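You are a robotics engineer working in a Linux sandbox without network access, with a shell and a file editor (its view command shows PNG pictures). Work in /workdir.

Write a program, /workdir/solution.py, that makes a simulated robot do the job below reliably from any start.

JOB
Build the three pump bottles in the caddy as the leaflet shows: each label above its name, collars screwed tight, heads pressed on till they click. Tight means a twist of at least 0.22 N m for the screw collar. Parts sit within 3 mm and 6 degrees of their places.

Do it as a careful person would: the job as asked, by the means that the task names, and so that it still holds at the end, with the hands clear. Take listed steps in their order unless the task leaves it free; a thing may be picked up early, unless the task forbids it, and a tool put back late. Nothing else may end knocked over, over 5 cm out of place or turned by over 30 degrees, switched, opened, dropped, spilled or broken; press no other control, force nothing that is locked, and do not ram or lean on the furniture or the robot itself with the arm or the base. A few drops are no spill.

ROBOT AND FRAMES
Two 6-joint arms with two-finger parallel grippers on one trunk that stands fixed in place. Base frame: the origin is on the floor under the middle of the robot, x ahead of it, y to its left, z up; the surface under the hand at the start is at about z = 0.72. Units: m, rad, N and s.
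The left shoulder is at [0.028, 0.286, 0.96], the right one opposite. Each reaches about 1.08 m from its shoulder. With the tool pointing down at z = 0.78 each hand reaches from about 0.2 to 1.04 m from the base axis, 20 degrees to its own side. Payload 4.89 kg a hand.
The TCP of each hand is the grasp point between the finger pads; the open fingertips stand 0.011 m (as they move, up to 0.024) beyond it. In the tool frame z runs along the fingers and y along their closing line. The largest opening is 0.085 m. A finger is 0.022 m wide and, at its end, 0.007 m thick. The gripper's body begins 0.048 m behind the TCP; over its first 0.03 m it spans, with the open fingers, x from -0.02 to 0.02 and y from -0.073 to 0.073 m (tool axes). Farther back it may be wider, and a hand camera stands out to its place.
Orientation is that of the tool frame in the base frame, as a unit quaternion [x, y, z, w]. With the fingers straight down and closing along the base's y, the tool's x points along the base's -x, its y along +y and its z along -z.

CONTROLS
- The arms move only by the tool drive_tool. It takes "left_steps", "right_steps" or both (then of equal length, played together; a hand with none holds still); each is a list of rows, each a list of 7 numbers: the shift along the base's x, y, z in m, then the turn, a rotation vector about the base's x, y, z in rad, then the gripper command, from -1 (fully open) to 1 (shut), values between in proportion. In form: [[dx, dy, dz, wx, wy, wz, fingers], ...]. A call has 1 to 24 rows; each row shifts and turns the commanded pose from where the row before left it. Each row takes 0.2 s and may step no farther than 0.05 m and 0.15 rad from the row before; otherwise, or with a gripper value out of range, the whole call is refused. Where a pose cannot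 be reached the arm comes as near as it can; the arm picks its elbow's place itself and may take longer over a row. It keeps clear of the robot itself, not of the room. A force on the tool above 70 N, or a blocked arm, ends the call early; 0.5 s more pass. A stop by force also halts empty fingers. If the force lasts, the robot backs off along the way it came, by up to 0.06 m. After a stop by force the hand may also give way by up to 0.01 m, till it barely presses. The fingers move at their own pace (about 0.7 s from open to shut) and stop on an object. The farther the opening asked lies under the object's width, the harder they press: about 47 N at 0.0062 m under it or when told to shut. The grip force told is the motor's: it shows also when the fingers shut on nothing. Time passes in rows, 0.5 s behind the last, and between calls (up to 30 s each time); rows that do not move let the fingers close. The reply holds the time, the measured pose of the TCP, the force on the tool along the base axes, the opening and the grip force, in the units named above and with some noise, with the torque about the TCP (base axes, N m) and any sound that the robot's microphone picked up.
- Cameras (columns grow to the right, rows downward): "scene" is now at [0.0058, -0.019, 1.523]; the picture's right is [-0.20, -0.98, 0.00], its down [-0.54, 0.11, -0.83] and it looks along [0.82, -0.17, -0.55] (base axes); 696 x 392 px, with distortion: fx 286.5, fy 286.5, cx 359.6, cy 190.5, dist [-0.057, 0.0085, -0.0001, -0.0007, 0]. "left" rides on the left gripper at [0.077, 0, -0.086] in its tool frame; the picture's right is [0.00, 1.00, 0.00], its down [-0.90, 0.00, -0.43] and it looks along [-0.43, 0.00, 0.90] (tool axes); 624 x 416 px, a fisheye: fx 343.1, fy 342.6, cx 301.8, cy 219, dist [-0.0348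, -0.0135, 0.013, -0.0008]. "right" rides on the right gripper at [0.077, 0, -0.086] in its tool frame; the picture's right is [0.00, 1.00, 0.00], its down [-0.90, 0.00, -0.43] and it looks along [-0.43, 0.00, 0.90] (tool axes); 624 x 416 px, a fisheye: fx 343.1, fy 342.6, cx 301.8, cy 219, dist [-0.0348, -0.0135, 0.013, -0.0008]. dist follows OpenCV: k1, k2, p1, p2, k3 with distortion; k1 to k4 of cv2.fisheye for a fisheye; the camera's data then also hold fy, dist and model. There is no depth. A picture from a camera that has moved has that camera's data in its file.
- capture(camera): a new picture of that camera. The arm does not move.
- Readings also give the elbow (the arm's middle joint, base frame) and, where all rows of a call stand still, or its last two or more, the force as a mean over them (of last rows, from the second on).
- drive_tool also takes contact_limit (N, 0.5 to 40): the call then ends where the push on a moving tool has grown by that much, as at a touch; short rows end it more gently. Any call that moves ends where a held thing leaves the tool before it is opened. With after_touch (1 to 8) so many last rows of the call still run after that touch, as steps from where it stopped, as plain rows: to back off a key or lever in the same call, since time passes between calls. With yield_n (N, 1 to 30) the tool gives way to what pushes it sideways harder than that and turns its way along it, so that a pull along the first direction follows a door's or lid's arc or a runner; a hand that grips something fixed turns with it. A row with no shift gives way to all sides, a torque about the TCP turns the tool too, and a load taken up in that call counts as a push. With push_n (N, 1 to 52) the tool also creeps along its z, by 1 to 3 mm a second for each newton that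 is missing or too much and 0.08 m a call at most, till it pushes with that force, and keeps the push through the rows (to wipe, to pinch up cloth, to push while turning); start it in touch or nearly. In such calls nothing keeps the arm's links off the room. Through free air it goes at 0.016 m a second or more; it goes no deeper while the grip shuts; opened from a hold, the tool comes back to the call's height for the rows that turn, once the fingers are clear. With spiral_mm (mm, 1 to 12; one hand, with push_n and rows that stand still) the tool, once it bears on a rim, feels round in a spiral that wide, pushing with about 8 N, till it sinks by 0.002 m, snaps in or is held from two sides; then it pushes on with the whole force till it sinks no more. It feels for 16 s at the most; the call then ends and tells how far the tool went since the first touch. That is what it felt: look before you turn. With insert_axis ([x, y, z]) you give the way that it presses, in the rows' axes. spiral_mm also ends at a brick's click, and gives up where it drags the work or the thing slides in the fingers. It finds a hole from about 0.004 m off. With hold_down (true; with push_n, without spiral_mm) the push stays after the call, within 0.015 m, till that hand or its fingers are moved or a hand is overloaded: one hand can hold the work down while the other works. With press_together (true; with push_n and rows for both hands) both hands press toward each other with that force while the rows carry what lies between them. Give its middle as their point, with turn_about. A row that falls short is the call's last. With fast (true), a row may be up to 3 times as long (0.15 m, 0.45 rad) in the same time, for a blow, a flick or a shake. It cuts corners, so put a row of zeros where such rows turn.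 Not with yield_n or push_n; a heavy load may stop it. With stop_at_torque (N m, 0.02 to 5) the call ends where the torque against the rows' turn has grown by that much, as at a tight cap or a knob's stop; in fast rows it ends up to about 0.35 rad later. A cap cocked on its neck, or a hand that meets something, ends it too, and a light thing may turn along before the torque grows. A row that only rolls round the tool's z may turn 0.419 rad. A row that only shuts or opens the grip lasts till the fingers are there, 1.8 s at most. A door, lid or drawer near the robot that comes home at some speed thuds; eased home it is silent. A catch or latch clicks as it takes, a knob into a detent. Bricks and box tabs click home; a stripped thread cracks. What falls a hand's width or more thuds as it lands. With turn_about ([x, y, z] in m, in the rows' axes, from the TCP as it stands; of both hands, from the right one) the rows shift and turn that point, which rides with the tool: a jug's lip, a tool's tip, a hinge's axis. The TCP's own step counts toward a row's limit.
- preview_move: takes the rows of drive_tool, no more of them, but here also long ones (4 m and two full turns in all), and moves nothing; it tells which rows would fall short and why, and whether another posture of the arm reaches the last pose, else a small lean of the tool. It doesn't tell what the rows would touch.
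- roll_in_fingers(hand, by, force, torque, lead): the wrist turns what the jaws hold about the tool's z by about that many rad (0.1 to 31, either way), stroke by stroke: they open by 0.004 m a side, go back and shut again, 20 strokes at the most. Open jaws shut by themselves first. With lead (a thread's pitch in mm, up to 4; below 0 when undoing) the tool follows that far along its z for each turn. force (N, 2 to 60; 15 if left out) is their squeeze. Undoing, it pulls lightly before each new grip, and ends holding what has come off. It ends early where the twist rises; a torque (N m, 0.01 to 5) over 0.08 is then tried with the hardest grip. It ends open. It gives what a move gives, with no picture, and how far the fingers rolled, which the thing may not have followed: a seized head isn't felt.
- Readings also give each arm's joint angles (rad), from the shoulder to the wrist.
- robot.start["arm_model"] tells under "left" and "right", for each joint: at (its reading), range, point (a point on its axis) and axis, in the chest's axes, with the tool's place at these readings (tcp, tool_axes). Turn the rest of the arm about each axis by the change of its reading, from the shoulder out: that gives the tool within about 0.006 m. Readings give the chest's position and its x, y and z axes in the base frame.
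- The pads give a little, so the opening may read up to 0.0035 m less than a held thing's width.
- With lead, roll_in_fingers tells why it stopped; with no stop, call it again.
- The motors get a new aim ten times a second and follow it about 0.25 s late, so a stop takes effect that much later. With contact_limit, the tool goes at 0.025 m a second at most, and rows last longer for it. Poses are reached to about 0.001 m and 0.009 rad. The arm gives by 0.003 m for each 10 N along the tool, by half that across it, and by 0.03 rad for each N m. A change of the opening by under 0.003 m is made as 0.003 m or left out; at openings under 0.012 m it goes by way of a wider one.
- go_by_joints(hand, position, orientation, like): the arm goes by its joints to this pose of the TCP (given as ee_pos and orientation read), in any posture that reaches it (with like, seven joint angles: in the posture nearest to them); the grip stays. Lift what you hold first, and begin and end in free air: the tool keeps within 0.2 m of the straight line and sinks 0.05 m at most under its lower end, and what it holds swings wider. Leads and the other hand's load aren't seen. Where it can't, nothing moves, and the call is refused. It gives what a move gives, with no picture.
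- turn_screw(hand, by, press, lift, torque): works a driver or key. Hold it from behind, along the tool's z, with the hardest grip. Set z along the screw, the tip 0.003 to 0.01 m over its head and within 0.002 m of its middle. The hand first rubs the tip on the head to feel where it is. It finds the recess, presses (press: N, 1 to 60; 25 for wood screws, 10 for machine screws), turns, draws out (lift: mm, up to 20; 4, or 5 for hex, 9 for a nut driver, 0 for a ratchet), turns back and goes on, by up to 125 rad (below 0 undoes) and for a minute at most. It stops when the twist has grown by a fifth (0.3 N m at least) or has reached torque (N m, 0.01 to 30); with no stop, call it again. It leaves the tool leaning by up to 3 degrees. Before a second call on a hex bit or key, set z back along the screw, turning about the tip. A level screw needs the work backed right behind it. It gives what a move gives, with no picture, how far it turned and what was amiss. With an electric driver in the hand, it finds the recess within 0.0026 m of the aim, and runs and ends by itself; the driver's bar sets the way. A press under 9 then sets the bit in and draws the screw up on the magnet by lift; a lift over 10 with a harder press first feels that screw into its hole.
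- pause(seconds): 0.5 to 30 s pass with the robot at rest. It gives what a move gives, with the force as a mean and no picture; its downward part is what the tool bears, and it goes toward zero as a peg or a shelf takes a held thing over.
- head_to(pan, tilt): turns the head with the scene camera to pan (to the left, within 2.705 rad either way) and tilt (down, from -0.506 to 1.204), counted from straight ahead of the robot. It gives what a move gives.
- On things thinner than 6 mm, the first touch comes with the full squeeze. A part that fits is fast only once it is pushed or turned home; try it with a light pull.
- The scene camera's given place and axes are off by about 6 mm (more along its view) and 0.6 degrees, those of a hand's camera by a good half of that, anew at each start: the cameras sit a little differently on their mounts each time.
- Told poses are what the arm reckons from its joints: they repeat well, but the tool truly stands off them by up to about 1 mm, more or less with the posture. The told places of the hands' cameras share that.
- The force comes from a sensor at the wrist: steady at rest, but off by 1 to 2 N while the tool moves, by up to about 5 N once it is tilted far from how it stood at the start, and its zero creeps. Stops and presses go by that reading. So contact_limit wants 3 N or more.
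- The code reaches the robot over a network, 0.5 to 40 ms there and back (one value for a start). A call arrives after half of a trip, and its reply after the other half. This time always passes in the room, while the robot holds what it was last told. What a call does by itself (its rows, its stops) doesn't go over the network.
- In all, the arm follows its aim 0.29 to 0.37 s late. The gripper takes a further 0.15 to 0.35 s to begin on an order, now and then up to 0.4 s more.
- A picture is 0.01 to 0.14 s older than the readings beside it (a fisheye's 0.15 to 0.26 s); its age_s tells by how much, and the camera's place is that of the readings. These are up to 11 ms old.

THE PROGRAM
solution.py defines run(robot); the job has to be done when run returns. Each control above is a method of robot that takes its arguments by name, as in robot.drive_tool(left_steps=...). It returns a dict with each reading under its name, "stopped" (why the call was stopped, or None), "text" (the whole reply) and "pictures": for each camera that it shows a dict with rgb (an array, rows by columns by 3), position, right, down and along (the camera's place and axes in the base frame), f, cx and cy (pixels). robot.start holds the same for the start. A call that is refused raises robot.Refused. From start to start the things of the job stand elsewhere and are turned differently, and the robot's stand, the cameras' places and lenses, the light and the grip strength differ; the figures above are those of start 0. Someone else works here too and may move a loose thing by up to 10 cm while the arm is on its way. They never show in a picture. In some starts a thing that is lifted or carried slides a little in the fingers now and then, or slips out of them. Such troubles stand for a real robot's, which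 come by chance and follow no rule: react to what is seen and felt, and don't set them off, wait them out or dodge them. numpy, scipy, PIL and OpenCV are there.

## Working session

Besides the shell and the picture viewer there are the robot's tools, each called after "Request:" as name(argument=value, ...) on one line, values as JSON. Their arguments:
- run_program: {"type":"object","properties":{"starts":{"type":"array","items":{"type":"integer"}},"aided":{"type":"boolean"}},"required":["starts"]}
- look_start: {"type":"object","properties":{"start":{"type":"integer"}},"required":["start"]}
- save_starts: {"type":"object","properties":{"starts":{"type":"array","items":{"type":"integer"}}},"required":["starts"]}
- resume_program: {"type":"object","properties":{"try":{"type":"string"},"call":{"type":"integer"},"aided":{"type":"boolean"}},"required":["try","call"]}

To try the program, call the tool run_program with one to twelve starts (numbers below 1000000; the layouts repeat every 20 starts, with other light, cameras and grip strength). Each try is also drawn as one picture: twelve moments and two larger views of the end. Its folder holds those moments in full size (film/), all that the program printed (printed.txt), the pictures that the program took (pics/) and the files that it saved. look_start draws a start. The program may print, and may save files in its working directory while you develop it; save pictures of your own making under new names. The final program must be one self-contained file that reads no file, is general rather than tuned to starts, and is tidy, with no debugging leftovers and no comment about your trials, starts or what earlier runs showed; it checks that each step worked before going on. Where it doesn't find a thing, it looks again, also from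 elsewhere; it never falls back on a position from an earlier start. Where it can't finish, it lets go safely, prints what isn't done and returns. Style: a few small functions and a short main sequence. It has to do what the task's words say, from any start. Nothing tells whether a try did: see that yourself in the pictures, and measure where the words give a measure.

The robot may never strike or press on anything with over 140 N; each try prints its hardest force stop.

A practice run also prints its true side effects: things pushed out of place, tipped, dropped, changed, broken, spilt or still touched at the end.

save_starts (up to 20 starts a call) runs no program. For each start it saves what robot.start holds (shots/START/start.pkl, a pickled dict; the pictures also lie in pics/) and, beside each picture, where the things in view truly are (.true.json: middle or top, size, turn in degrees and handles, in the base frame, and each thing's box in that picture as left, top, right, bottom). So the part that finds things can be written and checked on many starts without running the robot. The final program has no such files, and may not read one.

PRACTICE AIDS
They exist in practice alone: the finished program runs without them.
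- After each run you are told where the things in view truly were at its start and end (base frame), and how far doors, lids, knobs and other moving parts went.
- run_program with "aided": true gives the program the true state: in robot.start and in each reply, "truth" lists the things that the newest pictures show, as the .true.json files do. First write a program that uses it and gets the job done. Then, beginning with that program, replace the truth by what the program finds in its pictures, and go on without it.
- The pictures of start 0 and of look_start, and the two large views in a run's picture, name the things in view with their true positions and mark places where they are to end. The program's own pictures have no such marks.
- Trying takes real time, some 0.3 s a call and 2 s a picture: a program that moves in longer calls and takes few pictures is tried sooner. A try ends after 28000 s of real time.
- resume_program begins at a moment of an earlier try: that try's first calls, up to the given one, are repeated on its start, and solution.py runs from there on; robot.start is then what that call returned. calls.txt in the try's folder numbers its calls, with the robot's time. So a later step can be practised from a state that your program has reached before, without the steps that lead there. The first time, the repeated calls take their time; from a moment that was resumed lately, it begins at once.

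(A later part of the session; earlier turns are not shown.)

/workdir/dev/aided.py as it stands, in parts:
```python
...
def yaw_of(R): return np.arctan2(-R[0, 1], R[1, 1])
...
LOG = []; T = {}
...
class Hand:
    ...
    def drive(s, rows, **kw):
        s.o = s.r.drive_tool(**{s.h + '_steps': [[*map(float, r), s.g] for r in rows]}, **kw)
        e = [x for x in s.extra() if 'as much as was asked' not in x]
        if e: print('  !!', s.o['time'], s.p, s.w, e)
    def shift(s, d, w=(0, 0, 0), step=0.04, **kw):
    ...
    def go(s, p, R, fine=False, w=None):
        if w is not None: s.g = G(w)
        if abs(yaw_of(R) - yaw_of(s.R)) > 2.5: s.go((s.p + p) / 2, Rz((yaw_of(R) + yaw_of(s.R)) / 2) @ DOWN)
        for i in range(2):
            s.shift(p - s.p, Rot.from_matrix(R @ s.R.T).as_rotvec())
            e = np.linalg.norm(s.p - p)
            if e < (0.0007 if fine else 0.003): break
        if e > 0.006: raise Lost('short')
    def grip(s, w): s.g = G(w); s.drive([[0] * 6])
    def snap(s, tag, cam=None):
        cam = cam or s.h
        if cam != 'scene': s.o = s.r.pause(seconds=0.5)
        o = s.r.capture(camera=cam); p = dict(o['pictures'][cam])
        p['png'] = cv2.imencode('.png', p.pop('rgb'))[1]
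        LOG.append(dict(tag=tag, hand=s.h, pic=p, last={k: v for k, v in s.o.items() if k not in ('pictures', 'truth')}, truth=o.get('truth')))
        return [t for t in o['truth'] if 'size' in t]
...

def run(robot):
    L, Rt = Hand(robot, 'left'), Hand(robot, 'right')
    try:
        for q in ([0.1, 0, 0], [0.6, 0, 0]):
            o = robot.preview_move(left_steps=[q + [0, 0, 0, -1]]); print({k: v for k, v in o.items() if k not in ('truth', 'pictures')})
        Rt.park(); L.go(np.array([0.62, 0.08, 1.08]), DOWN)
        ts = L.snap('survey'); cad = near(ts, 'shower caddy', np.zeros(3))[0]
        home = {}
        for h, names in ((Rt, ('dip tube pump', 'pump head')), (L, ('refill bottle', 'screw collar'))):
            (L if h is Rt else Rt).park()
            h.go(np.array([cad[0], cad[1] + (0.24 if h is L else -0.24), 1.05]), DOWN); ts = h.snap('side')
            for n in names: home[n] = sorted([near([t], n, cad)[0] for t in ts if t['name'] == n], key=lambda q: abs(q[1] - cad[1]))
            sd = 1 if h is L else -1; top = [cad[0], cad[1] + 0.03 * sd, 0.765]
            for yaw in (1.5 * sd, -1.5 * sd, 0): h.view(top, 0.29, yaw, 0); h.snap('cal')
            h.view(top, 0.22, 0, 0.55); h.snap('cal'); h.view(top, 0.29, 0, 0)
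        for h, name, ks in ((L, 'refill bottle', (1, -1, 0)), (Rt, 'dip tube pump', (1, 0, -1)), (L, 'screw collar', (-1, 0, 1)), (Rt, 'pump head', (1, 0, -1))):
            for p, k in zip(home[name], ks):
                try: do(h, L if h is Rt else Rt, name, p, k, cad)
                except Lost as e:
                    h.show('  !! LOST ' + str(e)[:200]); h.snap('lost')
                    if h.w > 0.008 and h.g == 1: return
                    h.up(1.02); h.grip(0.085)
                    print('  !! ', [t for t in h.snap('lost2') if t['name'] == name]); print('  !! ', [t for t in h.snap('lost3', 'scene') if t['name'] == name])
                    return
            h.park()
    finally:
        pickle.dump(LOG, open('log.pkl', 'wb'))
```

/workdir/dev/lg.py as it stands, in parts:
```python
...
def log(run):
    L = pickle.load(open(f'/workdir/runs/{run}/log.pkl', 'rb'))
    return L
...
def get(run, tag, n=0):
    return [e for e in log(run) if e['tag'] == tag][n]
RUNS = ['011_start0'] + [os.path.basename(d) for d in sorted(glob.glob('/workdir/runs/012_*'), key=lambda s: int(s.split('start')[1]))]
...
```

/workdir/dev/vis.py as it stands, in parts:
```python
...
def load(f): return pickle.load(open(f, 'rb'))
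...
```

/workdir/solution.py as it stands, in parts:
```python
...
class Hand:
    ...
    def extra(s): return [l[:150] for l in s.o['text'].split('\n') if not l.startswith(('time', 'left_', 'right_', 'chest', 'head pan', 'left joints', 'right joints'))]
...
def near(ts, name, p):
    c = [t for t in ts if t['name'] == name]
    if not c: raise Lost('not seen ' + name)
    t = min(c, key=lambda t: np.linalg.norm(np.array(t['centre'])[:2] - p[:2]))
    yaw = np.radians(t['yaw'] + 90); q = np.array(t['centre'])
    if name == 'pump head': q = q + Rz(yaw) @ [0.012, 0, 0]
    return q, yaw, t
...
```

View /workdir/pics/m.png

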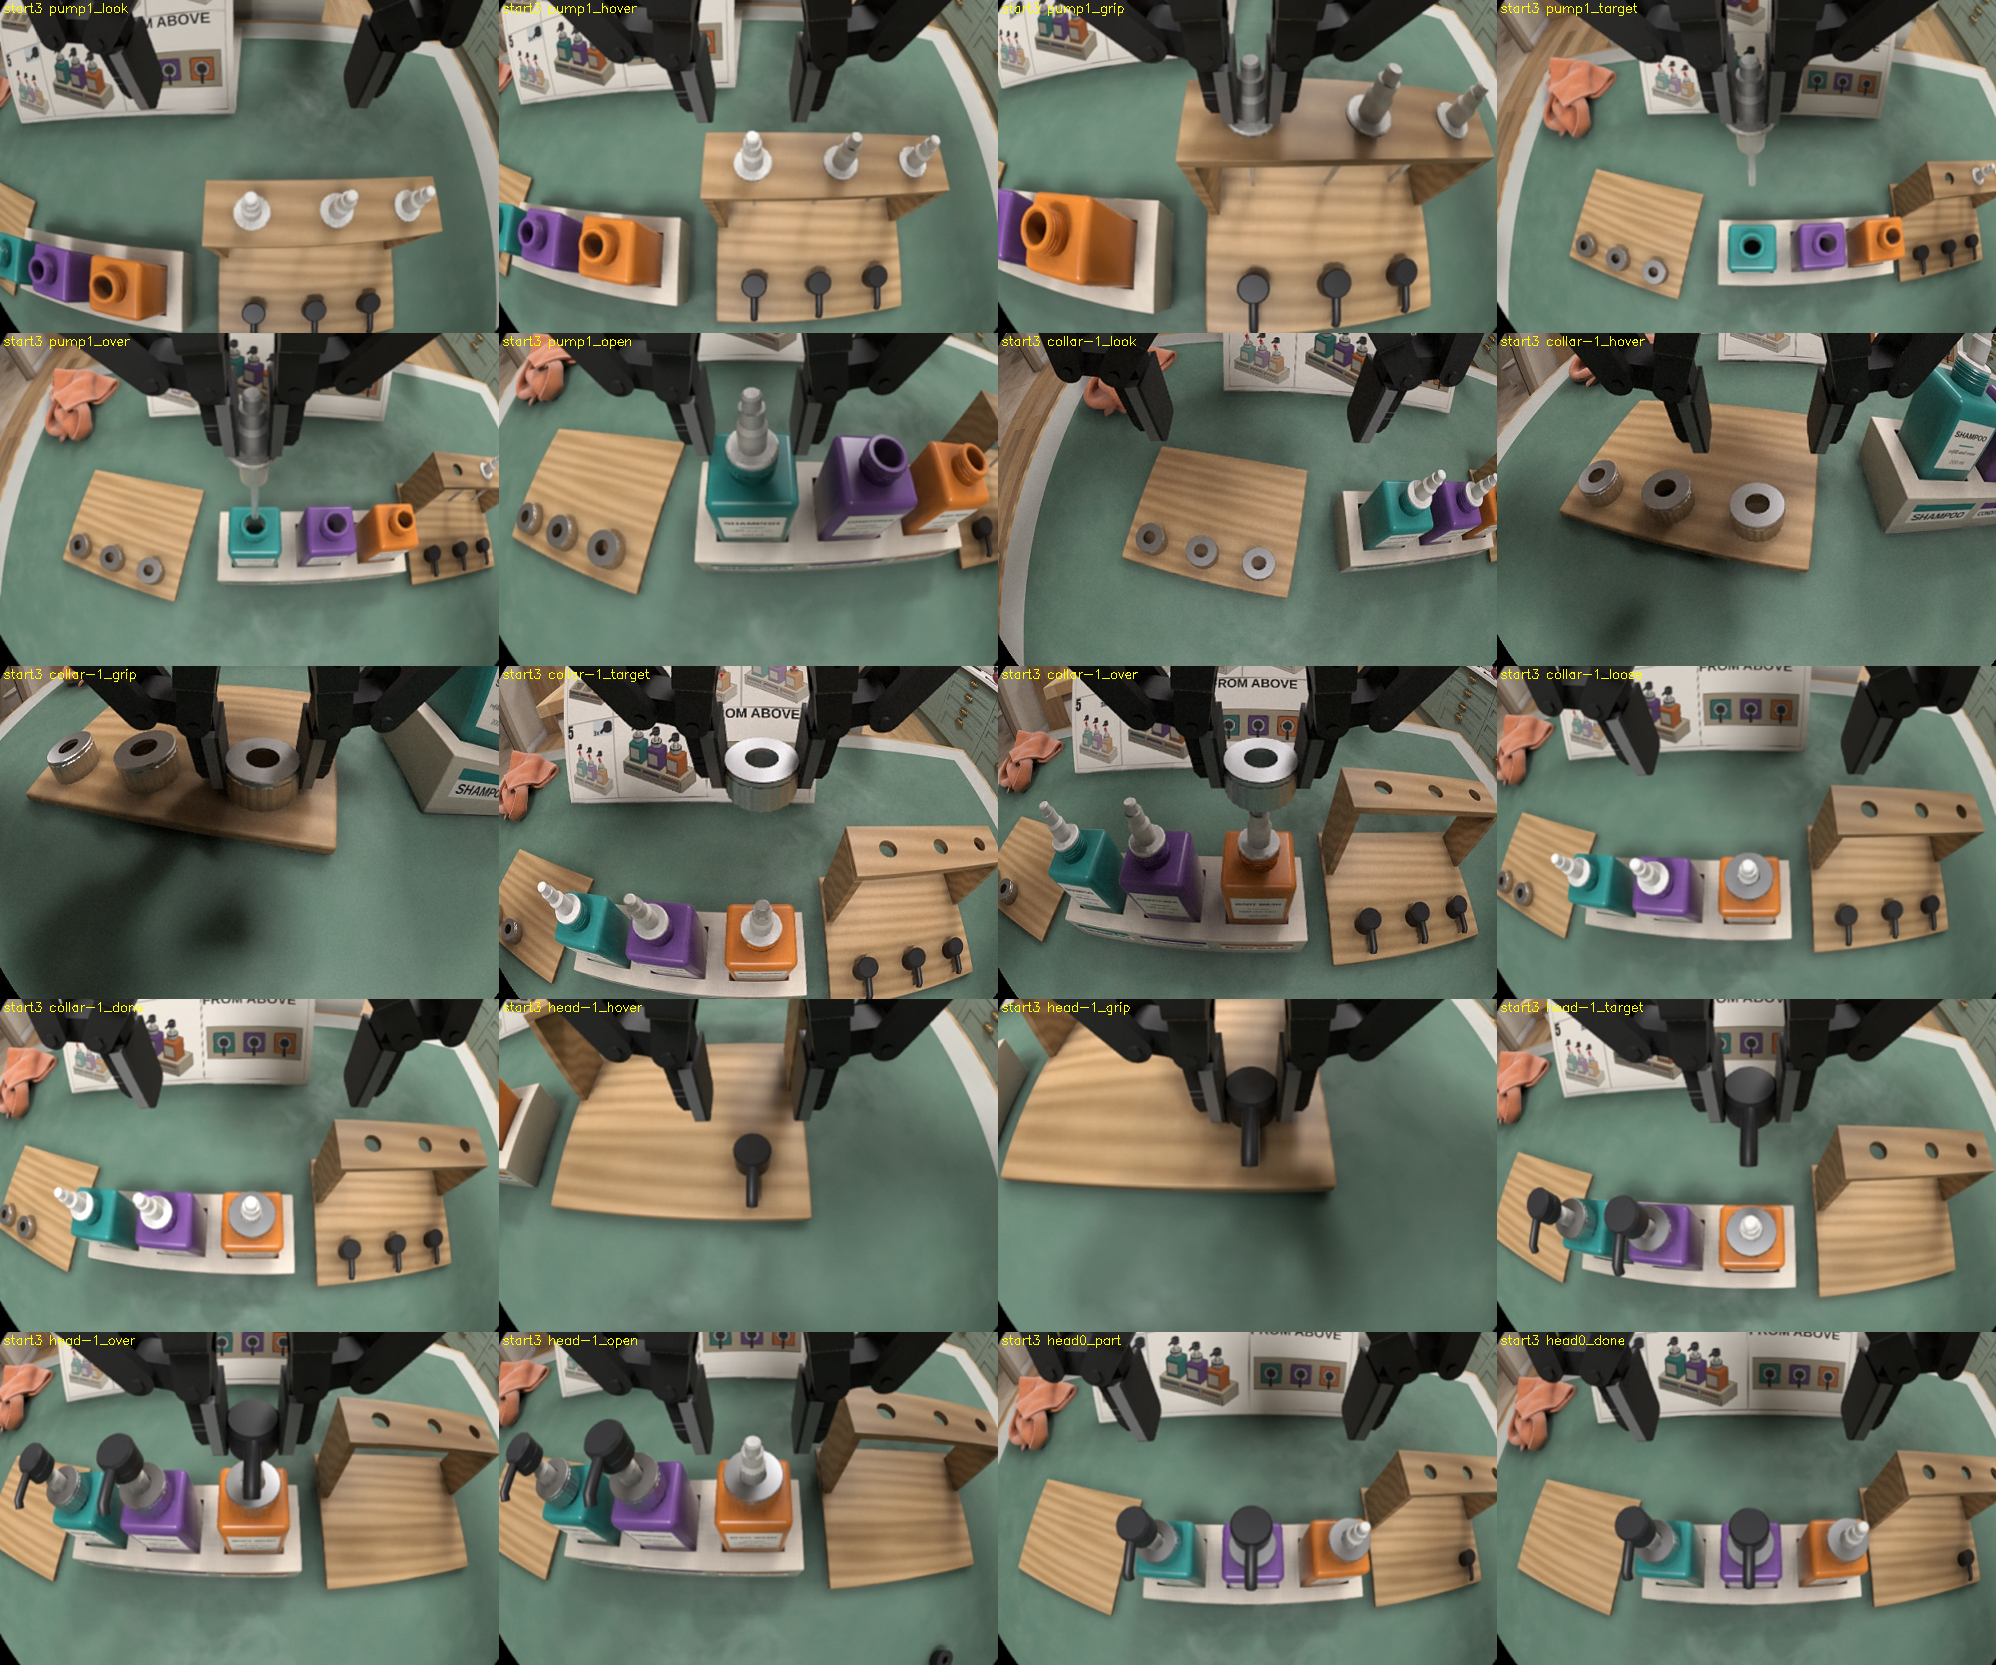

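```bash
cd /workdir/dev; cat > an1.py <<'EOF'
from lg import *
from scipy.spatial.transform import Rotation as Rot
np.set_printoptions(precision=1, suppress=True)
names = {'bottle':'refill bottle','pump':'dip tube pump','collar':'screw collar','head':'pump head'}
import re
for run in RUNS:
    prev = None
    for e in log(run):
        m = re.match(r'([a-z]+)(-?\d)_(\w+)', e['tag'])
        if not m or m[3] not in ('grip','lift','target','over','open','part','done'): continue
        if m[3] in ('part','done') and m[1] != 'head': continue
        h = e['hand']; p = np.array(e['last'][h + '_ee_pos']); R = Rot.from_quat(e['last'][h + '_orientation']).as_matrix()
        ts = [t for t in e['truth'] if t.get('name') == names[m[1]] and 'size' in t]
        if not ts: continue
        t = min(ts, key=lambda t: np.linalg.norm((np.array(t['centre']) - p + [0.03*(m[3] in ('part','done')),0,0])[:2]) + 0.1 * abs(t['centre'][2] - p[2]))
        rel = R.T @ (np.array(t['centre']) - p) * 1000
        yaw = t['yaw'] + 90 - np.degrees(np.arctan2(-R[0, 1], R[1, 1]))
        cur = (rel, yaw, t['tilt'])
        if m[3] != 'grip' and prev is not None:
            d = rel - prev[0]
            if (m[3] in ('lift','target','over') and (np.abs(d).max() > 1.6 or abs(yaw - prev[1]) > 2 or abs(t['tilt'] - prev[2]) > 1)) or (m[3] in ('open','part','done') and m[1] in ('head', 'bottle') and (abs(yaw - prev[1]) > 2 or abs(t['tilt'] - prev[2]) > 1)):
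                print(run, e['tag'], d, 'yaw', round(prev[1], 1), round(yaw, 1), 'tilt', prev[2], t['tilt'])
        prev = cur
EOF
python an1.py; grep -h "head.*\(down\|push\)" ../runs/012_start{3,10,15,19}/printed.txt | cut -c1-130 | head -0; for s in 3 10 15 19; do grep -hE "^(head.*down|push)" ../runs/012_start$s/printed.txt | cut -c1-110; done
```

```text
012_start2 bottle0_over [0.2 0.1 3.1] yaw 0.0 -0.0 tilt 0 1
012_start2 pump1_target [-0.7  0.2 -0.2] yaw -0.0 10.1 tilt 0 1
012_start2 pump-1_target [-0.3 -0.1  0.1] yaw -0.2 -8.7 tilt 0 0
012_start2 collar-1_lift [-0.  -0.2  0.3] yaw -2.9 -11.9 tilt 0 0
012_start3 head0_done [-1.1  0.3  6.4] yaw 0.0 0.0 tilt 2 0
012_start4 collar-1_lift [ 0.  -0.5 -1. ] yaw 0.0 9.0 tilt 0 1
012_start4 collar0_over [ 0.3  0.6 -0.8] yaw -0.0 -9.8 tilt 1 1
012_start5 bottle0_lift [-0.3  0.2  5.5] yaw 0.2 0.2 tilt 0 0
012_start5 pump1_target [-0.2  1.2 -0.8] yaw 0.1 21.7 tilt 0 0
012_start10 bottle-1_lift [-0.1  0.   4.9] yaw -0.4 -0.4 tilt 0 0
012_start10 collar0_lift [-0.2  0.1 -0.5] yaw 3.3 10.3 tilt 0 0
012_start10 head0_over [-0.3  3.  -0.7] yaw 0.0 -15.9 tilt 0 1
012_start10 head0_done [-0.2 -0.1  3.2] yaw -16.3 -14.9 tilt 2 0
012_start15 bottle-1_target [-0.6 -0.   3. ] yaw -0.0 -0.1 tilt 0 0
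012_start15 bottle0_lift [-0.2 -0.1 20.6] yaw -0.1 -0.1 tilt 0 0
012_start15 head1_target [ 0.2  1.4 -0.9] yaw 0.0 -7.9 tilt 0 1
012_start15 head1_over [1.3 1.3 0.2] yaw -7.9 -11.1 tilt 1 1
012_start16 bottle-1_lift [ 0.1 -1.1  2.7] yaw 0.0 0.0 tilt 0 0
012_start19 collar-1_target [-0.4 -0.   0.1] yaw 275.9 -84.7 tilt 0 0
012_start19 head-1_open [5.1 0.6 9.2] yaw -0.1 -0.1 tilt 0 46
012_start19 head-1_done [-3.8 -1.7 -0.7] yaw -0.1 2.0 tilt 46 32
head1_ down t=729.4 p=[0.6894, -0.0571, 0.9068] yaw=-0.022 F=[-0.3, -1.0, 0.3] Mz=-0.01 w=0.024 ['stopped in r
push t=732.5 p=[0.6898, -0.0561, 0.9044] yaw=-0.022 F=[-2.5, 0.0, 21.3] Mz=0.02 w=0.024 []
head0_ down t=779.2 p=[0.6885, -0.1299, 0.9074] yaw=-0.018 F=[-0.2, -0.3, 1.9] Mz=0.01 w=0.024 ['stopped in ro
push t=782.3 p=[0.6885, -0.1293, 0.9069] yaw=-0.018 F=[-1.6, -1.9, 19.2] Mz=0.02 w=0.024 []
head-1_ down t=830.9 p=[0.689, -0.2042, 0.9071] yaw=-0.014 F=[-0.7, -1.1, 1.6] Mz=0.0 w=0.024 ['stopped in row
push t=834.0 p=[0.6895, -0.2039, 0.9064] yaw=-0.014 F=[-4.5, -2.0, 19.4] Mz=-0.01 w=0.024 []
head1_ down t=714.0 p=[0.6875, 0.0492, 0.9066] yaw=-0.020 F=[0.4, 0.5, 0.0] Mz=0.01 w=0.0241 ['stopped in row 
push t=717.1 p=[0.6879, 0.0496, 0.9047] yaw=-0.018 F=[-1.9, -1.7, 18.2] Mz=0.0 w=0.0241 []
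head0_ down t=763.6 p=[0.6875, -0.0264, 0.9053] yaw=-0.020 F=[0.6, 0.3, 0.0] Mz=0.02 w=0.0238 ['stopped in row
push t=766.7 p=[0.6878, -0.0261, 0.9032] yaw=-0.020 F=[-1.4, -1.8, 19.0] Mz=0.01 w=0.0238 []
head-1_ down t=813.6 p=[0.6863, -0.0999, 0.9068] yaw=-0.018 F=[0.5, 0.2, -1.1] Mz=0.0 w=0.0241 ['stopped in ro
push t=816.8 p=[0.6867, -0.0994, 0.9057] yaw=-0.020 F=[-3.2, -1.1, 20.0] Mz=0.0 w=0.0241 []
head1_ down t=700.7 p=[0.7393, 0.0938, 0.9071] yaw=0.002 F=[-0.1, 0.2, -0.9] Mz=0.0 w=0.0238 ['stopped in row 
push t=703.6 p=[0.7397, 0.0942, 0.9053] yaw=0.001 F=[-1.6, -0.7, 14.7] Mz=-0.01 w=0.0238 []
head0_ down t=764.3 p=[0.739, 0.0206, 0.9063] yaw=-0.006 F=[0.0, 0.2, -0.6] Mz=0.01 w=0.0241 ['stopped in row 
push t=767.4 p=[0.7392, 0.0209, 0.9007] yaw=-0.006 F=[-1.4, -1.2, 20.0] Mz=0.01 w=0.0241 ['heard: snap']
head-1_ down t=812.2 p=[0.7403, -0.055, 0.9074] yaw=0.000 F=[0.4, 0.4, 0.9] Mz=0.01 w=0.0241 ['stopped in row 
push t=815.3 p=[0.7406, -0.0547, 0.9056] yaw=-0.000 F=[-3.5, 0.8, 19.0] Mz=-0.01 w=0.0241 []
head1_ down t=694.4 p=[0.7407, 0.0946, 0.9074] yaw=0.000 F=[0.0, 0.1, -0.6] Mz=0.02 w=0.024 ['stopped in row 6
push t=697.2 p=[0.7404, 0.0947, 0.9061] yaw=-0.001 F=[-1.2, -1.1, 14.5] Mz=0.02 w=0.024 []
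head0_ down t=755.9 p=[0.7396, 0.0199, 0.9069] yaw=-0.006 F=[-0.7, 0.2, 0.2] Mz=0.03 w=0.024 ['stopped in row 
push t=759.0 p=[0.7398, 0.0204, 0.9008] yaw=-0.006 F=[-1.2, -2.0, 18.9] Mz=0.04 w=0.024 ['heard: snap']
head-1_ down t=805.5 p=[0.7403, -0.0553, 0.9076] yaw=0.002 F=[-0.8, 0.6, 0.9] Mz=0.02 w=0.024 ['stopped in row
push t=808.5 p=[0.7404, -0.055, 0.907] yaw=0.002 F=[-1.3, -1.2, 20.0] Mz=0.03 w=0.024 []
```

```bash
cd /workdir; tail -32 runs/012_start19/calls.txt | cut -c1-150; python - <<'EOF'
import pickle
s=pickle.load(open('shots/0/start.pkl','rb'))
print(s.keys())
for j in s['arm_model']['left']['joints'] if 'joints' in s['arm_model']['left'] else [s['arm_model']['left']]: print(j)
for j in s['arm_model']['right']['joints'] if 'joints' in s['arm_model']['right'] else []: print(j['range'])
print({k:v for k,v in s['pictures']['left'].items() if k!='rgb'})
EOF
```

```text
493 793.2 s capture
494 795.6 s drive_tool
495 796.6 s pause
496 796.6 s capture
497 798.9 s drive_tool
498 799.9 s pause
499 799.9 s capture
500 801.0 s drive_tool
501 801.9 s drive_tool
502 802.8 s drive_tool
503 803.8 s pause
504 803.8 s capture
505 805.5 s drive_tool
506 808.5 s drive_tool
507 810.2 s drive_tool
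508 811.2 s pause
509 811.3 s capture
510 812.1 s drive_tool
511 813.0 s drive_tool
512 814.6 s drive_tool
513 815.6 s pause
514 815.6 s capture
515 817.4 s drive_tool
516 818.3 s drive_tool
517 820.0 s drive_tool
518 823.7 s drive_tool
519 824.6 s drive_tool
520 826.2 s drive_tool
521 827.2 s pause
522 827.2 s capture
523 828.1 s drive_tool
524 831.2 s drive_tool
dict_keys(['stopped', 'text', 'time', 'left_ee_pos', 'left_orientation', 'left_ft_force', 'left_moment', 'left_opening', 'left_gripper_force', 'left_joint angles', 'left_elbow', 'right_ee_pos', 'right_orientation', 'right_ft_force', 'right_moment', 'right_opening', 'right_gripper_force', 'right_joint angles', 'right_elbow', 'chest position', 'chest axes', 'head pan, tilt', 'pictures', 'arm_model'])
{'at': [0.23562, 0.08954, 0.0, 1.70396, 1.79437, 1.57045, 0.23562], 'range': [[-2.96706, 2.96706], [-1.65806, 1.95477], [0.0, 0.0], [0.03491, 2.86234], [-1.15192, 4.76475], [-2.96706, 2.96706], [-3.05433, 3.05433]], 'point': [[0.06, 0.42, 0.0], [0.0278, 0.2858, 0.0], [0.0278, 0.2858, 0.0], [0.0954, 0.4043, 0.4233], [0.4671, 0.3151, 0.3367], [0.4375, 0.1916, 0.3367], [0.5348, 0.1682, 0.2368]], 'axis': [[0.0, 0.0, -1.0], [0.2334, 0.9724, 0.0], [0.0, 0.0, 0.0], [0.2334, 0.9724, 0.0], [-0.2334, -0.9724, 0.0], [0.9724, -0.2334, 0.0007], [-0.0007, 0.0005, 1.0]], 'slides': [False, False, False, False, False, False, False], 'tcp': [0.5349, 0.1681, 0.0947], 'tool_axes': [[-1.0, -0.0001, -0.0007], [-0.0001, 1.0, -0.0005], [0.0007, -0.0005, -1.0]]}
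{'position': array([0.4585, 0.1681, 1.141 ]), 'right': array([ 6.e-04,  1.e+00, -9.e-04]), 'down': array([ 9.029e-01, -1.000e-04,  4.298e-01]), 'along': array([ 0.4298, -0.001 , -0.9029]), 'f': 343.1, 'cx': 301.8, 'cy': 219.0, 'fy': 342.6, 'dist': array([-0.0348, -0.0135,  0.013 , -0.0008]), 'model': 'fisheye', 'age_s': 0.196}
```

```bash
cd /workdir; python - <<'EOF'
s=open('dev/aided.py').read()
base=s[:s.index('def run(robot):')]
open('dev/aidlib.py','w').write(base)
open('solution.py','w').write(base+'''
def run(robot):
    h = Hand(robot, 'right'); h.g = 1
    p0 = h.p.copy(); R = h.R.copy()
    try:
        h.go(p0 + [0.03, 0, 0.03], R); h.snap('t0'); h.go(p0, R); h.snap('t1')
        for dx, dy in [(0, 0), (-1, 0), (-2, 0), (-3, 0), (1, 0), (2, 0), (-1, 1), (-1, 2), (-1, -1), (-1, -2)]:
            h.go(np.array([p0[0] + dx / 1000, p0[1] + dy / 1000, 0.913]), R, fine=True); a = h.p - p0; h.snap(f'o{dx}{dy}')
            h.shift([0, 0, -0.012], step=0.001, contact_limit=3); b = h.p - p0
            h.drive([[0] * 6] * 8, push_n=6); c = h.p - p0
            print(dx, dy, (a * 1000).round(1)[:2], (b * 1000).round(1), (c * 1000).round(1), h.o['right_ft_force'], h.o['right_moment'], file=open('out.txt', 'a'))
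            h.shift([0, 0, 0.012])
    finally:
        pickle.dump(LOG, open('log.pkl', 'wb'))
''')
s=open('solution.py').read().replace("if e: print('  !!', s.o['time'], s.p, s.w, e)","if e: print('  !!', s.o['time'], s.p, s.w, e, file=open('ev.txt', 'a'))")
open('solution.py','w').write(s)
s=open('dev/aidlib.py').read().replace("if e: print('  !!', s.o['time'], s.p, s.w, e)","if e: print('  !!', s.o['time'], s.p, s.w, e, file=open('ev.txt', 'a'))")
open('dev/aidlib.py','w').write(s)
EOF
```

```text
(no output)
```

Request:
resume_program(try="012_start19", call=504, aided=true)

```text
start 19: the program ran to its end; ended at 885 s after 72 calls; force stops 0; side effects: caddy head2 is still touched; picture: runs/013_start19/film.png
truly, at the start (base frame, m): shower caddy middle [0.74, 0.02, 0.742], turned -90.0 degrees; refill bottle middle [0.787, 0.197, 0.785], turned -94.0 degrees; dip tube pump middle [0.805, -0.164, 0.805], turned -90.0 degrees; refill bottle middle [0.797, 0.342, 0.785], turned -94.0 degrees; dip tube pump middle [0.805, -0.226, 0.805], turned -90.0 degrees; refill bottle middle [0.792, 0.269, 0.785], turned -94.0 degrees; dip tube pump middle [0.805, -0.288, 0.805], turned -90.0 degrees; screw collar middle [0.702, 0.338, 0.738], turned -94.0 degrees; pump head middle [0.708, -0.164, 0.739], turned -90.0 degrees; screw collar middle [0.697, 0.276, 0.738], turned -94.0 degrees; pump head middle [0.708, -0.226, 0.739], turned -90.0 degrees; screw collar middle [0.69, 0.181, 0.738], turned 96.0 degrees; pump head middle [0.708, -0.288, 0.739], turned -90.0 degrees; pump board middle [0.76, -0.226, 0.778], turned -90.0 degrees; bottle board middle [0.747, 0.272, 0.724], turned -94.0 degrees
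truly, at the end (base frame, m): shower caddy middle [0.74, 0.02, 0.742], turned -90.0 degrees; refill bottle middle [0.74, 0.094, 0.788], turned -90.0 degrees; dip tube pump middle [0.741, 0.094, 0.813], turned -90.0 degrees; refill bottle middle [0.74, 0.02, 0.788], turned -89.0 degrees; dip tube pump middle [0.74, 0.021, 0.813], turned -88.0 degrees; refill bottle middle [0.741, -0.053, 0.788], turned -89.0 degrees; dip tube pump middle [0.741, -0.053, 0.813], turned -89.0 degrees; screw collar middle [0.74, 0.094, 0.842], turned 77.0 degrees; pump head middle [0.728, 0.094, 0.884], turned -90.0 degrees; screw collar middle [0.74, 0.02, 0.842], turned 78.0 degrees; pump head middle [0.728, 0.021, 0.884], turned -90.0 degrees; screw collar middle [0.741, -0.053, 0.842], turned 22.0 degrees; pump head middle [0.727, -0.057, 0.901], turned -89.0 degrees; pump board middle [0.76, -0.226, 0.778], turned -90.0 degrees; shower set leaflet middle [1.071, 0.053, 0.853], turned -91.0 degrees; bottle board middle [0.747, 0.272, 0.724], turned -94.0 degrees
```

```bash
cd /workdir; ls runs/013_start19; cat runs/013_start19/out.txt; cat runs/013_start19/ev.txt | grep -v "force on the tool changed" | cut -c1-200 | head
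```

```text
calls.txt
film
film.png
log.pkl
out.txt
pics
printed.txt
solution.py
0 0 [0.4 0.1] [  0.4   0.3 -10.4] [  0.7   0.5 -10.9] [-1.1, 0.3, 5.1] [-0.1, -0.01, 0.01]
-1 0 [-1.2  0.6] [ -1.1   0.7 -10.4] [ -0.8   0.9 -10.9] [-1.2, 0.2, 5.6] [-0.11, -0.05, 0.01]
-2 0 [-2.1 -0.3] [ -1.6   0.  -10.7] [ -1.5   0.1 -11.2] [0.1, 0.0, 5.7] [-0.07, 0.04, 0.02]
-3 0 [-2.4 -0.2] [ -2.9  -0.2 -11.1] [ -2.4  -0.4 -11.2] [0.6, 0.9, 6.0] [-0.01, -0.06, 0.03]
1 0 [ 0.8 -0.5] [  0.8   0.  -11.1] [  1.    0.3 -11.2] [-1.3, 0.4, 5.9] [-0.14, -0.05, 0.02]
2 0 [2.1 0.1] [  1.9   0.2 -11.3] [  2.1   0.3 -11.3] [-1.4, -0.1, 5.9] [-0.07, -0.04, 0.01]
-1 1 [-0.9  0.8] [ -0.9   1.  -10.8] [ -1.2   1.2 -11.3] [-0.2, -0.1, 5.5] [-0.05, -0.09, 0.05]
-1 2 [-0.1  2.5] [ -0.2   2.4 -10.9] [ -0.2   2.6 -11.4] [-0.6, -0.3, 7.3] [-0.05, -0.02, 0.02]
-1 -1 [-0.8 -1. ] [ -0.6  -0.9 -10.3] [ -0.2  -1.3 -10.3] [-1.0, 1.3, 6.4] [-0.06, -0.02, 0.04]
-1 -2 [-1.4 -2.5] [ -1.   -2.4 -10.2] [ -0.8  -2.2 -10.3] [-0.7, -0.1, 5.9] [-0.02, -0.03, 0.02]cat: runs/013_start19/ev.txt: No such file or directory
```

```bash
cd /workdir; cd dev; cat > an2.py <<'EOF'
from lg import *
import re
for run in RUNS:
    txt = open(f'/workdir/runs/{run}/printed.txt').read().split('\n')
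    out = []
    for i, l in enumerate(txt):
        if l.startswith('push'):
            dn = [x for x in txt[:i] if ' down' in x][-1]
            z = lambda s: float(re.search(r'p=\[([^\]]*)\]', s)[1].split(',')[2]); F = lambda s: re.search(r'F=(\[[^\]]*\])', s)[1]
            nx = txt[i:i + 9]
            part = [x for x in nx if 'part' in x]; to = [x for x in nx if x.startswith('touch')]
            out.append(f"sink {1000*(z(dn)-z(l)):.1f} {F(l)} {'S' if 'snap' in l else ' '} touch {z(to[0]) if to else None}")
    print(run[4:].ljust(8), ' | '.join(out))
EOF
python an2.py
```

```text
start0   sink 1.9 [-3.1, -0.5, 21.9]   touch 0.9216 | sink 2.4 [-3.8, -0.1, 21.9]   touch 0.9221 | sink 5.3 [-1.5, -2.1, 21.4] S touch 0.9176
start1   sink 1.2 [-1.3, -0.1, 15.5]   touch 0.9216 | sink 1.9 [-3.5, -2.0, 20.2]   touch 0.9215 | sink 5.7 [-4.0, -1.6, 19.9] S touch 0.9177
start2   sink 2.5 [-2.0, 0.0, 19.7]   touch 0.9215 | sink 1.7 [-2.4, -0.3, 21.1]   touch 0.9223 | sink 2.0 [-2.9, -1.4, 19.0]   touch 0.9223
start3   sink 2.4 [-2.5, 0.0, 21.3]   touch 0.9221 | sink 0.5 [-1.6, -1.9, 19.2]   touch 0.9242 | sink 0.7 [-4.5, -2.0, 19.4]   touch 0.9177
start4   sink 1.9 [-0.7, -2.4, 19.7]   touch 0.922 | sink 1.4 [-1.4, -2.7, 21.0]   touch 0.9224 | sink 1.7 [-2.3, -1.6, 20.2]   touch 0.9215
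start5   
start7   sink 5.9 [-0.9, -2.2, 18.3] S touch 0.9175 | sink 1.8 [-2.4, -2.3, 20.3]   touch 0.9222 | sink 5.9 [-3.5, -1.7, 20.2] S touch 0.9177
start8   sink 2.4 [-0.8, -1.8, 18.8]   touch 0.9216 | sink 2.4 [-1.9, -1.6, 21.6]   touch 0.9214 | sink 1.8 [-2.5, 0.2, 19.6]   touch 0.922
start10  sink 1.9 [-1.9, -1.7, 18.2]   touch 0.9216 | sink 2.1 [-1.4, -1.8, 19.0]   touch 0.9215 | sink 1.1 [-3.2, -1.1, 20.0]   touch 0.9224
start12  sink 1.5 [-1.2, -1.4, 15.2]   touch 0.9218 | sink 0.5 [-2.1, -2.0, 18.0]   touch 0.9233 | sink 2.0 [-0.5, -1.5, 18.6]   touch 0.9213
start15  sink 1.8 [-1.6, -0.7, 14.7]   touch 0.9221 | sink 5.6 [-1.4, -1.2, 20.0] S touch 0.9182 | sink 1.8 [-3.5, 0.8, 19.0]   touch 0.9228
start16  sink 6.2 [-3.2, -2.1, 19.2] S touch 0.9179 | sink 1.9 [-3.5, -2.2, 20.0]   touch 0.9224 | sink 1.7 [-2.1, -1.5, 19.6]   touch 0.9221
start19  sink 1.3 [-1.2, -1.1, 14.5]   touch 0.922 | sink 6.1 [-1.2, -2.0, 18.9] S touch 0.9175 | sink 0.6 [-1.3, -1.2, 20.0]   touch 0.9268
```

```bash
cd /workdir; cat > dev/exp.sh <<'EOF'
#!/bin/bash
# usage: exp.sh < body ; builds solution.py from aidlib + body
cat /workdir/dev/aidlib.py - > /workdir/solution.py
EOF
chmod +x dev/exp.sh; dev/exp.sh <<'EOF'
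def P(*a): print(*a, file=open('out.txt', 'a'))
def run(robot):
    h = Hand(robot, 'right'); h.g = 1
    p0 = h.p.copy(); R = h.R.copy()
    def st(tag):
        ts = h.snap(tag); a = near(ts, 'pump head', h.p)[2]; b = near(ts, 'dip tube pump', h.p)[2]
        P(tag, (h.p * 1000).round(1), h.o['right_ft_force'], h.o['right_moment'], h.w, h.o['right_gripper_force'], a['centre'], a['foot_top_z'], a['tilt'], b['centre'], b['foot_top_z'], b['tilt'])
    try:
        st('a')
        h.shift([0, 0, -0.02], step=0.002, contact_limit=3); st('touch')
        for i in range(12):
            h.shift([0, 0, -0.0015], step=0.0005); P('   ', h.extra()); st('p%d' % i)
    finally:
        pickle.dump(LOG, open('log.pkl', 'wb'))
EOF
```

```text
(no output)
```

Request:
resume_program(try="012_start19", call=504, aided=true)

```text
start 19: the program ran to its end; ended at 836 s after 41 calls; force stops 0; side effects: caddy head2 is still touched; picture: runs/014_start19/film.png
truly, at the start (base frame, m): shower caddy middle [0.74, 0.02, 0.742], turned -90.0 degrees; refill bottle middle [0.787, 0.197, 0.785], turned -94.0 degrees; dip tube pump middle [0.805, -0.164, 0.805], turned -90.0 degrees; refill bottle middle [0.797, 0.342, 0.785], turned -94.0 degrees; dip tube pump middle [0.805, -0.226, 0.805], turned -90.0 degrees; refill bottle middle [0.792, 0.269, 0.785], turned -94.0 degrees; dip tube pump middle [0.805, -0.288, 0.805], turned -90.0 degrees; screw collar middle [0.702, 0.338, 0.738], turned -94.0 degrees; pump head middle [0.708, -0.164, 0.739], turned -90.0 degrees; screw collar middle [0.697, 0.276, 0.738], turned -94.0 degrees; pump head middle [0.708, -0.226, 0.739], turned -90.0 degrees; screw collar middle [0.69, 0.181, 0.738], turned 96.0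 degrees; pump head middle [0.708, -0.288, 0.739], turned -90.0 degrees; pump board middle [0.76, -0.226, 0.778], turned -90.0 degrees; bottle board middle [0.747, 0.272, 0.724], turned -94.0 degrees
truly, at the end (base frame, m): shower caddy middle [0.74, 0.02, 0.742], turned -90.0 degrees; refill bottle middle [0.74, 0.094, 0.788], turned -90.0 degrees; dip tube pump middle [0.741, 0.094, 0.813], turned -90.0 degrees; refill bottle middle [0.74, 0.02, 0.788], turned -89.0 degrees; dip tube pump middle [0.74, 0.021, 0.813], turned -88.0 degrees; refill bottle middle [0.741, -0.054, 0.788], turned -90.0 degrees; dip tube pump middle [0.741, -0.054, 0.813], turned -90.0 degrees; screw collar middle [0.74, 0.094, 0.842], turned 77.0 degrees; pump head middle [0.728, 0.094, 0.884], turned -90.0 degrees; screw collar middle [0.74, 0.02, 0.842], turned 78.0 degrees; pump head middle [0.728, 0.021, 0.884], turned -90.0 degrees; screw collar middle [0.741, -0.054, 0.842], turned -11.0 degrees; pump head middle [0.729, -0.055, 0.889], turned -90.0 degrees; pump board middle [0.76, -0.226, 0.778], turned -90.0 degrees; shower set leaflet middle [1.071, 0.053, 0.853], turned -91.0 degrees; bottle board middle [0.747, 0.272, 0.724], turned -94.0 degrees
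```

```bash
cd /workdir; cat runs/014_start19/out.txt | grep -v '^    \[\]'
```

```text
a [740.1 -55.5 919.3] [0.2, 0.5, 0.3] [-0.09, 0.04, 0.02] 0.024 50.8 [0.729, -0.055, 0.903] [0.893, 0.912] 0 [0.74, -0.055, 0.813] [0.743, 0.883] 0
touch [740.3 -55.4 909. ] [-0.2, 0.6, 0.7] [-0.12, -0.03, 0.03] 0.024 50.4 [0.729, -0.055, 0.892] [0.882, 0.902] 0 [0.741, -0.055, 0.813] [0.743, 0.883] 0
p0 [740.3 -55.4 909. ] [-0.4, 0.6, 3.0] [-0.12, -0.06, 0.04] 0.024 51.0 [0.729, -0.055, 0.892] [0.882, 0.902] 0 [0.741, -0.055, 0.813] [0.743, 0.883] 0
p1 [740.5 -55.3 908.4] [-0.7, 0.2, 6.2] [-0.09, -0.06, 0.04] 0.024 50.9 [0.729, -0.055, 0.892] [0.882, 0.902] 0 [0.741, -0.055, 0.813] [0.743, 0.883] 0
p2 [740.4 -55.2 908. ] [-0.5, 0.3, 8.5] [-0.11, -0.03, 0.03] 0.024 50.9 [0.729, -0.055, 0.891] [0.881, 0.901] 1 [0.741, -0.055, 0.813] [0.743, 0.883] 0
p3 [740.1 -55.2 907.6] [0.4, 0.1, 9.8] [-0.1, -0.02, 0.04] 0.024 50.6 [0.729, -0.055, 0.891] [0.881, 0.901] 1 [0.741, -0.055, 0.813] [0.743, 0.883] 0
p4 [740.3 -55.2 907.6] [-0.9, -0.2, 12.5] [-0.11, 0.06, 0.05] 0.024 50.7 [0.729, -0.055, 0.891] [0.881, 0.901] 1 [0.741, -0.055, 0.813] [0.743, 0.883] 0
p5 [740.  -55.1 907.5] [0.1, -0.2, 13.6] [-0.11, 0.02, 0.05] 0.024 51.1 [0.729, -0.055, 0.89] [0.881, 0.9] 1 [0.741, -0.055, 0.813] [0.743, 0.883] 0
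p6 [740.1 -55.1 907.2] [-0.5, -0.1, 17.3] [-0.11, 0.01, 0.04] 0.024 50.4 [0.729, -0.055, 0.89] [0.88, 0.9] 1 [0.741, -0.055, 0.813] [0.743, 0.883] 0
p7 [740.1 -55.4 907.1] [-0.1, 1.1, 19.1] [-0.08, 0.03, 0.04] 0.024 50.2 [0.729, -0.055, 0.89] [0.88, 0.9] 1 [0.741, -0.055, 0.813] [0.743, 0.883] 0
p8 [740.6 -55.2 906.6] [-1.0, 1.2, 20.9] [-0.13, 0.04, 0.04] 0.024 50.7 [0.729, -0.055, 0.89] [0.88, 0.9] 1 [0.741, -0.055, 0.813] [0.743, 0.883] 0
p9 [740.3 -54.9 905.8] [-1.3, 1.0, 22.9] [-0.11, 0.0, 0.01] 0.024 50.8 [0.729, -0.055, 0.889] [0.879, 0.899] 1 [0.741, -0.055, 0.813] [0.743, 0.883] 0
p10 [740.4 -54.7 905.6] [-1.7, -0.7, 24.7] [-0.13, 0.0, 0.0] 0.024 50.4 [0.729, -0.054, 0.889] [0.879, 0.899] 1 [0.741, -0.054, 0.813] [0.743, 0.883] 0
p11 [740.4 -54.8 905.4] [-1.9, 0.6, 26.0] [-0.09, 0.02, 0.01] 0.024 50.4 [0.729, -0.055, 0.889] [0.879, 0.899] 1 [0.741, -0.054, 0.813] [0.743, 0.883] 0
```

```bash
cd /workdir; dev/exp.sh <<'EOF'
def P(*a): print(*a, file=open('out.txt', 'a'))
def run(robot):
    h = Hand(robot, 'right'); h.g = 1
    def st(tag):
        ts = h.snap(tag); a = near(ts, 'pump head', h.p)[2]; b = near(ts, 'dip tube pump', h.p)[2]
        P(tag, (h.p * 1000).round(1), h.o['right_ft_force'], h.w, a['centre'], a['foot_top_z'], a['tilt'], b['centre'], b['tilt'])
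    try:
        h.shift([0, 0, -0.02], step=0.002, contact_limit=3); st('touch')
        for f in (25, 30, 35, 40, 45):
            h.drive([[0] * 6] * 10, push_n=f, hold_down=True); P('   ', h.o['right_ft_force'], h.p, h.extra()); st('p%d' % f)
    finally:
        pickle.dump(LOG, open('log.pkl', 'wb'))
EOF
```

```text
(no output)
```

Request:
resume_program(try="012_start19", call=504, aided=true)

```text
start 19: the program ran to its end; ended at 825 s after 18 calls; force stops 0; side effects: caddy collar2 is still touched; caddy head2 is still touched; picture: runs/015_start19/film.png
truly, at the start (base frame, m): shower caddy middle [0.74, 0.02, 0.742], turned -90.0 degrees; refill bottle middle [0.787, 0.197, 0.785], turned -94.0 degrees; dip tube pump middle [0.805, -0.164, 0.805], turned -90.0 degrees; refill bottle middle [0.797, 0.342, 0.785], turned -94.0 degrees; dip tube pump middle [0.805, -0.226, 0.805], turned -90.0 degrees; refill bottle middle [0.792, 0.269, 0.785], turned -94.0 degrees; dip tube pump middle [0.805, -0.288, 0.805], turned -90.0 degrees; screw collar middle [0.702, 0.338, 0.738], turned -94.0 degrees; pump head middle [0.708, -0.164, 0.739], turned -90.0 degrees; screw collar middle [0.697, 0.276, 0.738], turned -94.0 degrees; pump head middle [0.708, -0.226, 0.739], turned -90.0 degrees; screw collar middle [0.69, 0.181, 0.738], turned 96.0 degrees; pump head middle [0.708, -0.288, 0.739], turned -90.0 degrees; pump board middle [0.76, -0.226, 0.778], turned -90.0 degrees; bottle board middle [0.747, 0.272, 0.724], turned -94.0 degrees
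truly, at the end (base frame, m): shower caddy middle [0.74, 0.02, 0.742], turned -90.0 degrees; refill bottle middle [0.74, 0.094, 0.788], turned -90.0 degrees; dip tube pump middle [0.741, 0.095, 0.813], turned -90.0 degrees; refill bottle middle [0.74, 0.02, 0.788], turned -89.0 degrees; dip tube pump middle [0.74, 0.021, 0.813], turned -88.0 degrees; refill bottle middle [0.741, -0.054, 0.788], turned -90.0 degrees; dip tube pump middle [0.741, -0.054, 0.813], turned -90.0 degrees; screw collar middle [0.74, 0.094, 0.842], turned 77.0 degrees; pump head middle [0.728, 0.094, 0.884], turned -90.0 degrees; screw collar middle [0.74, 0.02, 0.842], turned 78.0 degrees; pump head middle [0.728, 0.021, 0.884], turned -90.0 degrees; screw collar middle [0.741, -0.054, 0.842], turned -11.0 degrees; pump head middle [0.73, -0.054, 0.888], turned -90.0 degrees; pump board middle [0.76, -0.226, 0.778], turned -90.0 degrees; shower set leaflet middle [1.071, 0.053, 0.853], turned -91.0 degrees; bottle board middle [0.747, 0.272, 0.724], turned -94.0 degrees
```

```bash
cd /workdir; cat runs/015_start19/out.txt
```

```text
touch [740.2 -55.4 909. ] [-0.7, 0.2, 0.3] 0.024 [0.729, -0.055, 0.892] [0.882, 0.902] 0 [0.741, -0.055, 0.813] 0
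    [-2.3, -1.6, 24.1] [ 0.7405 -0.0553  0.9057] []
p25 [740.5 -55.2 905.6] [-2.3, -1.5, 24.2] 0.024 [0.729, -0.055, 0.889] [0.879, 0.899] 1 [0.741, -0.055, 0.813] 0
    [-3.3, -0.6, 29.9] [ 0.7408 -0.055   0.9043] []
p30 [740.8 -55.  904.2] [-3.1, -0.2, 29.5] 0.024 [0.73, -0.055, 0.888] [0.878, 0.898] 1 [0.741, -0.054, 0.813] 0
    [-0.5, 0.8, 30.1] [ 0.7415 -0.0547  0.8937] []
p35 [741.4 -54.9 890.6] [-0.6, 0.3, 30.2] 0.0237 [0.73, -0.055, 0.889] [0.878, 0.9] 3 [0.741, -0.054, 0.813] 0
    [-2.8, -0.4, 38.1] [ 0.7418 -0.0545  0.8742] []
p40 [741.8 -54.5 874.2] [-3.2, -0.4, 40.1] 0.0243 [0.73, -0.055, 0.888] [0.877, 0.899] 3 [0.741, -0.054, 0.813] 0
    [-4.2, -1.2, 46.1] [ 0.7418 -0.0544  0.8742] []
p45 [741.8 -54.4 874.2] [-4.0, -1.2, 44.2] 0.0243 [0.73, -0.054, 0.888] [0.877, 0.899] 3 [0.741, -0.054, 0.813] 0
```

```bash
cd /workdir; dev/exp.sh <<'EOF'
def P(*a): print(*a, file=open('out.txt', 'a'))
def run(robot):
    h = Hand(robot, 'right'); h.g = 1
    def st(tag):
        ts = h.snap(tag); a = near(ts, 'pump head', h.p)[2]; b = near(ts, 'dip tube pump', h.p)[2]
        P(tag, (h.p * 1000).round(1), h.o['right_ft_force'], h.w, a['centre'], a['foot_top_z'], a['yaw'], a['tilt'], b['centre'], b['tilt'])
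    try:
        h.shift([0, 0, -0.02], step=0.002, contact_limit=3); st('touch')
        for f in (6, 15, 20, 25):
            h.drive([[0] * 6] * 12, push_n=f); P('   ', f, h.o['right_ft_force'], h.p, h.extra()); st('after push')
            h.drive([[0] * 6] * 12, push_n=2); P('   ', h.o['right_ft_force'], h.p, h.extra()); st('relieved')
            h.grip(0.032); st('open')
            h.grip(0); st('shut')
        h.grip(0.036); h.shift([0, 0, 0.03]); h.grip(0)
        h.shift([0, 0, -0.025], step=0.003, contact_limit=5); st('top touch')
        h.drive([[0] * 6] * 15, push_n=48); P('   ', h.o['right_ft_force'], h.p, h.extra()); st('pressed')
        h.shift([0, 0, 0.04]); h.grip(0.036); h.go(np.array([h.p[0], h.p[1], 0.902]), h.R); h.grip(0); st('regrip')
        for i in range(4):
            h.shift([0, 0, 0], [0, 0, 0.04]); P('   ', h.o['right_moment'], yaw_of(h.R)); st('turn')
        h.drive([[0, 0, 0.001, 0, 0, 0]] * 4); st('pull')
    finally:
        pickle.dump(LOG, open('log.pkl', 'wb'))
EOF
```

```text
(no output)
```

Request:
resume_program(try="012_start19", call=504, aided=true)

```text
start 19: the program ran to its end; ended at 886 s after 81 calls; force stops 0; side effects: caddy head2 is still touched; picture: runs/016_start19/film.png
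truly, at the start (base frame, m): shower caddy middle [0.74, 0.02, 0.742], turned -90.0 degrees; refill bottle middle [0.787, 0.197, 0.785], turned -94.0 degrees; dip tube pump middle [0.805, -0.164, 0.805], turned -90.0 degrees; refill bottle middle [0.797, 0.342, 0.785], turned -94.0 degrees; dip tube pump middle [0.805, -0.226, 0.805], turned -90.0 degrees; refill bottle middle [0.792, 0.269, 0.785], turned -94.0 degrees; dip tube pump middle [0.805, -0.288, 0.805], turned -90.0 degrees; screw collar middle [0.702, 0.338, 0.738], turned -94.0 degrees; pump head middle [0.708, -0.164, 0.739], turned -90.0 degrees; screw collar middle [0.697, 0.276, 0.738], turned -94.0 degrees; pump head middle [0.708, -0.226, 0.739], turned -90.0 degrees; screw collar middle [0.69, 0.181, 0.738], turned 96.0 degrees; pump head middle [0.708, -0.288, 0.739], turned -90.0 degrees; pump board middle [0.76, -0.226, 0.778], turned -90.0 degrees; bottle board middle [0.747, 0.272, 0.724], turned -94.0 degrees
truly, at the end (base frame, m): shower caddy middle [0.74, 0.02, 0.742], turned -90.0 degrees; refill bottle middle [0.74, 0.094, 0.788], turned -90.0 degrees; dip tube pump middle [0.741, 0.094, 0.813], turned -90.0 degrees; refill bottle middle [0.74, 0.02, 0.788], turned -89.0 degrees; dip tube pump middle [0.74, 0.021, 0.813], turned -88.0 degrees; refill bottle middle [0.74, -0.054, 0.789], turned -88.0 degrees; dip tube pump middle [0.741, -0.054, 0.813], turned -88.0 degrees; screw collar middle [0.74, 0.094, 0.842], turned 77.0 degrees; pump head middle [0.728, 0.094, 0.884], turned -90.0 degrees; screw collar middle [0.74, 0.02, 0.842], turned 78.0 degrees; pump head middle [0.728, 0.021, 0.884], turned -90.0 degrees; screw collar middle [0.741, -0.054, 0.842], turned -8.0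 degrees; pump head middle [0.726, -0.057, 0.882], turned -79.0 degrees; pump board middle [0.76, -0.226, 0.778], turned -90.0 degrees; shower set leaflet middle [1.071, 0.053, 0.853], turned -91.0 degrees; bottle board middle [0.747, 0.272, 0.724], turned -94.0 degrees
```

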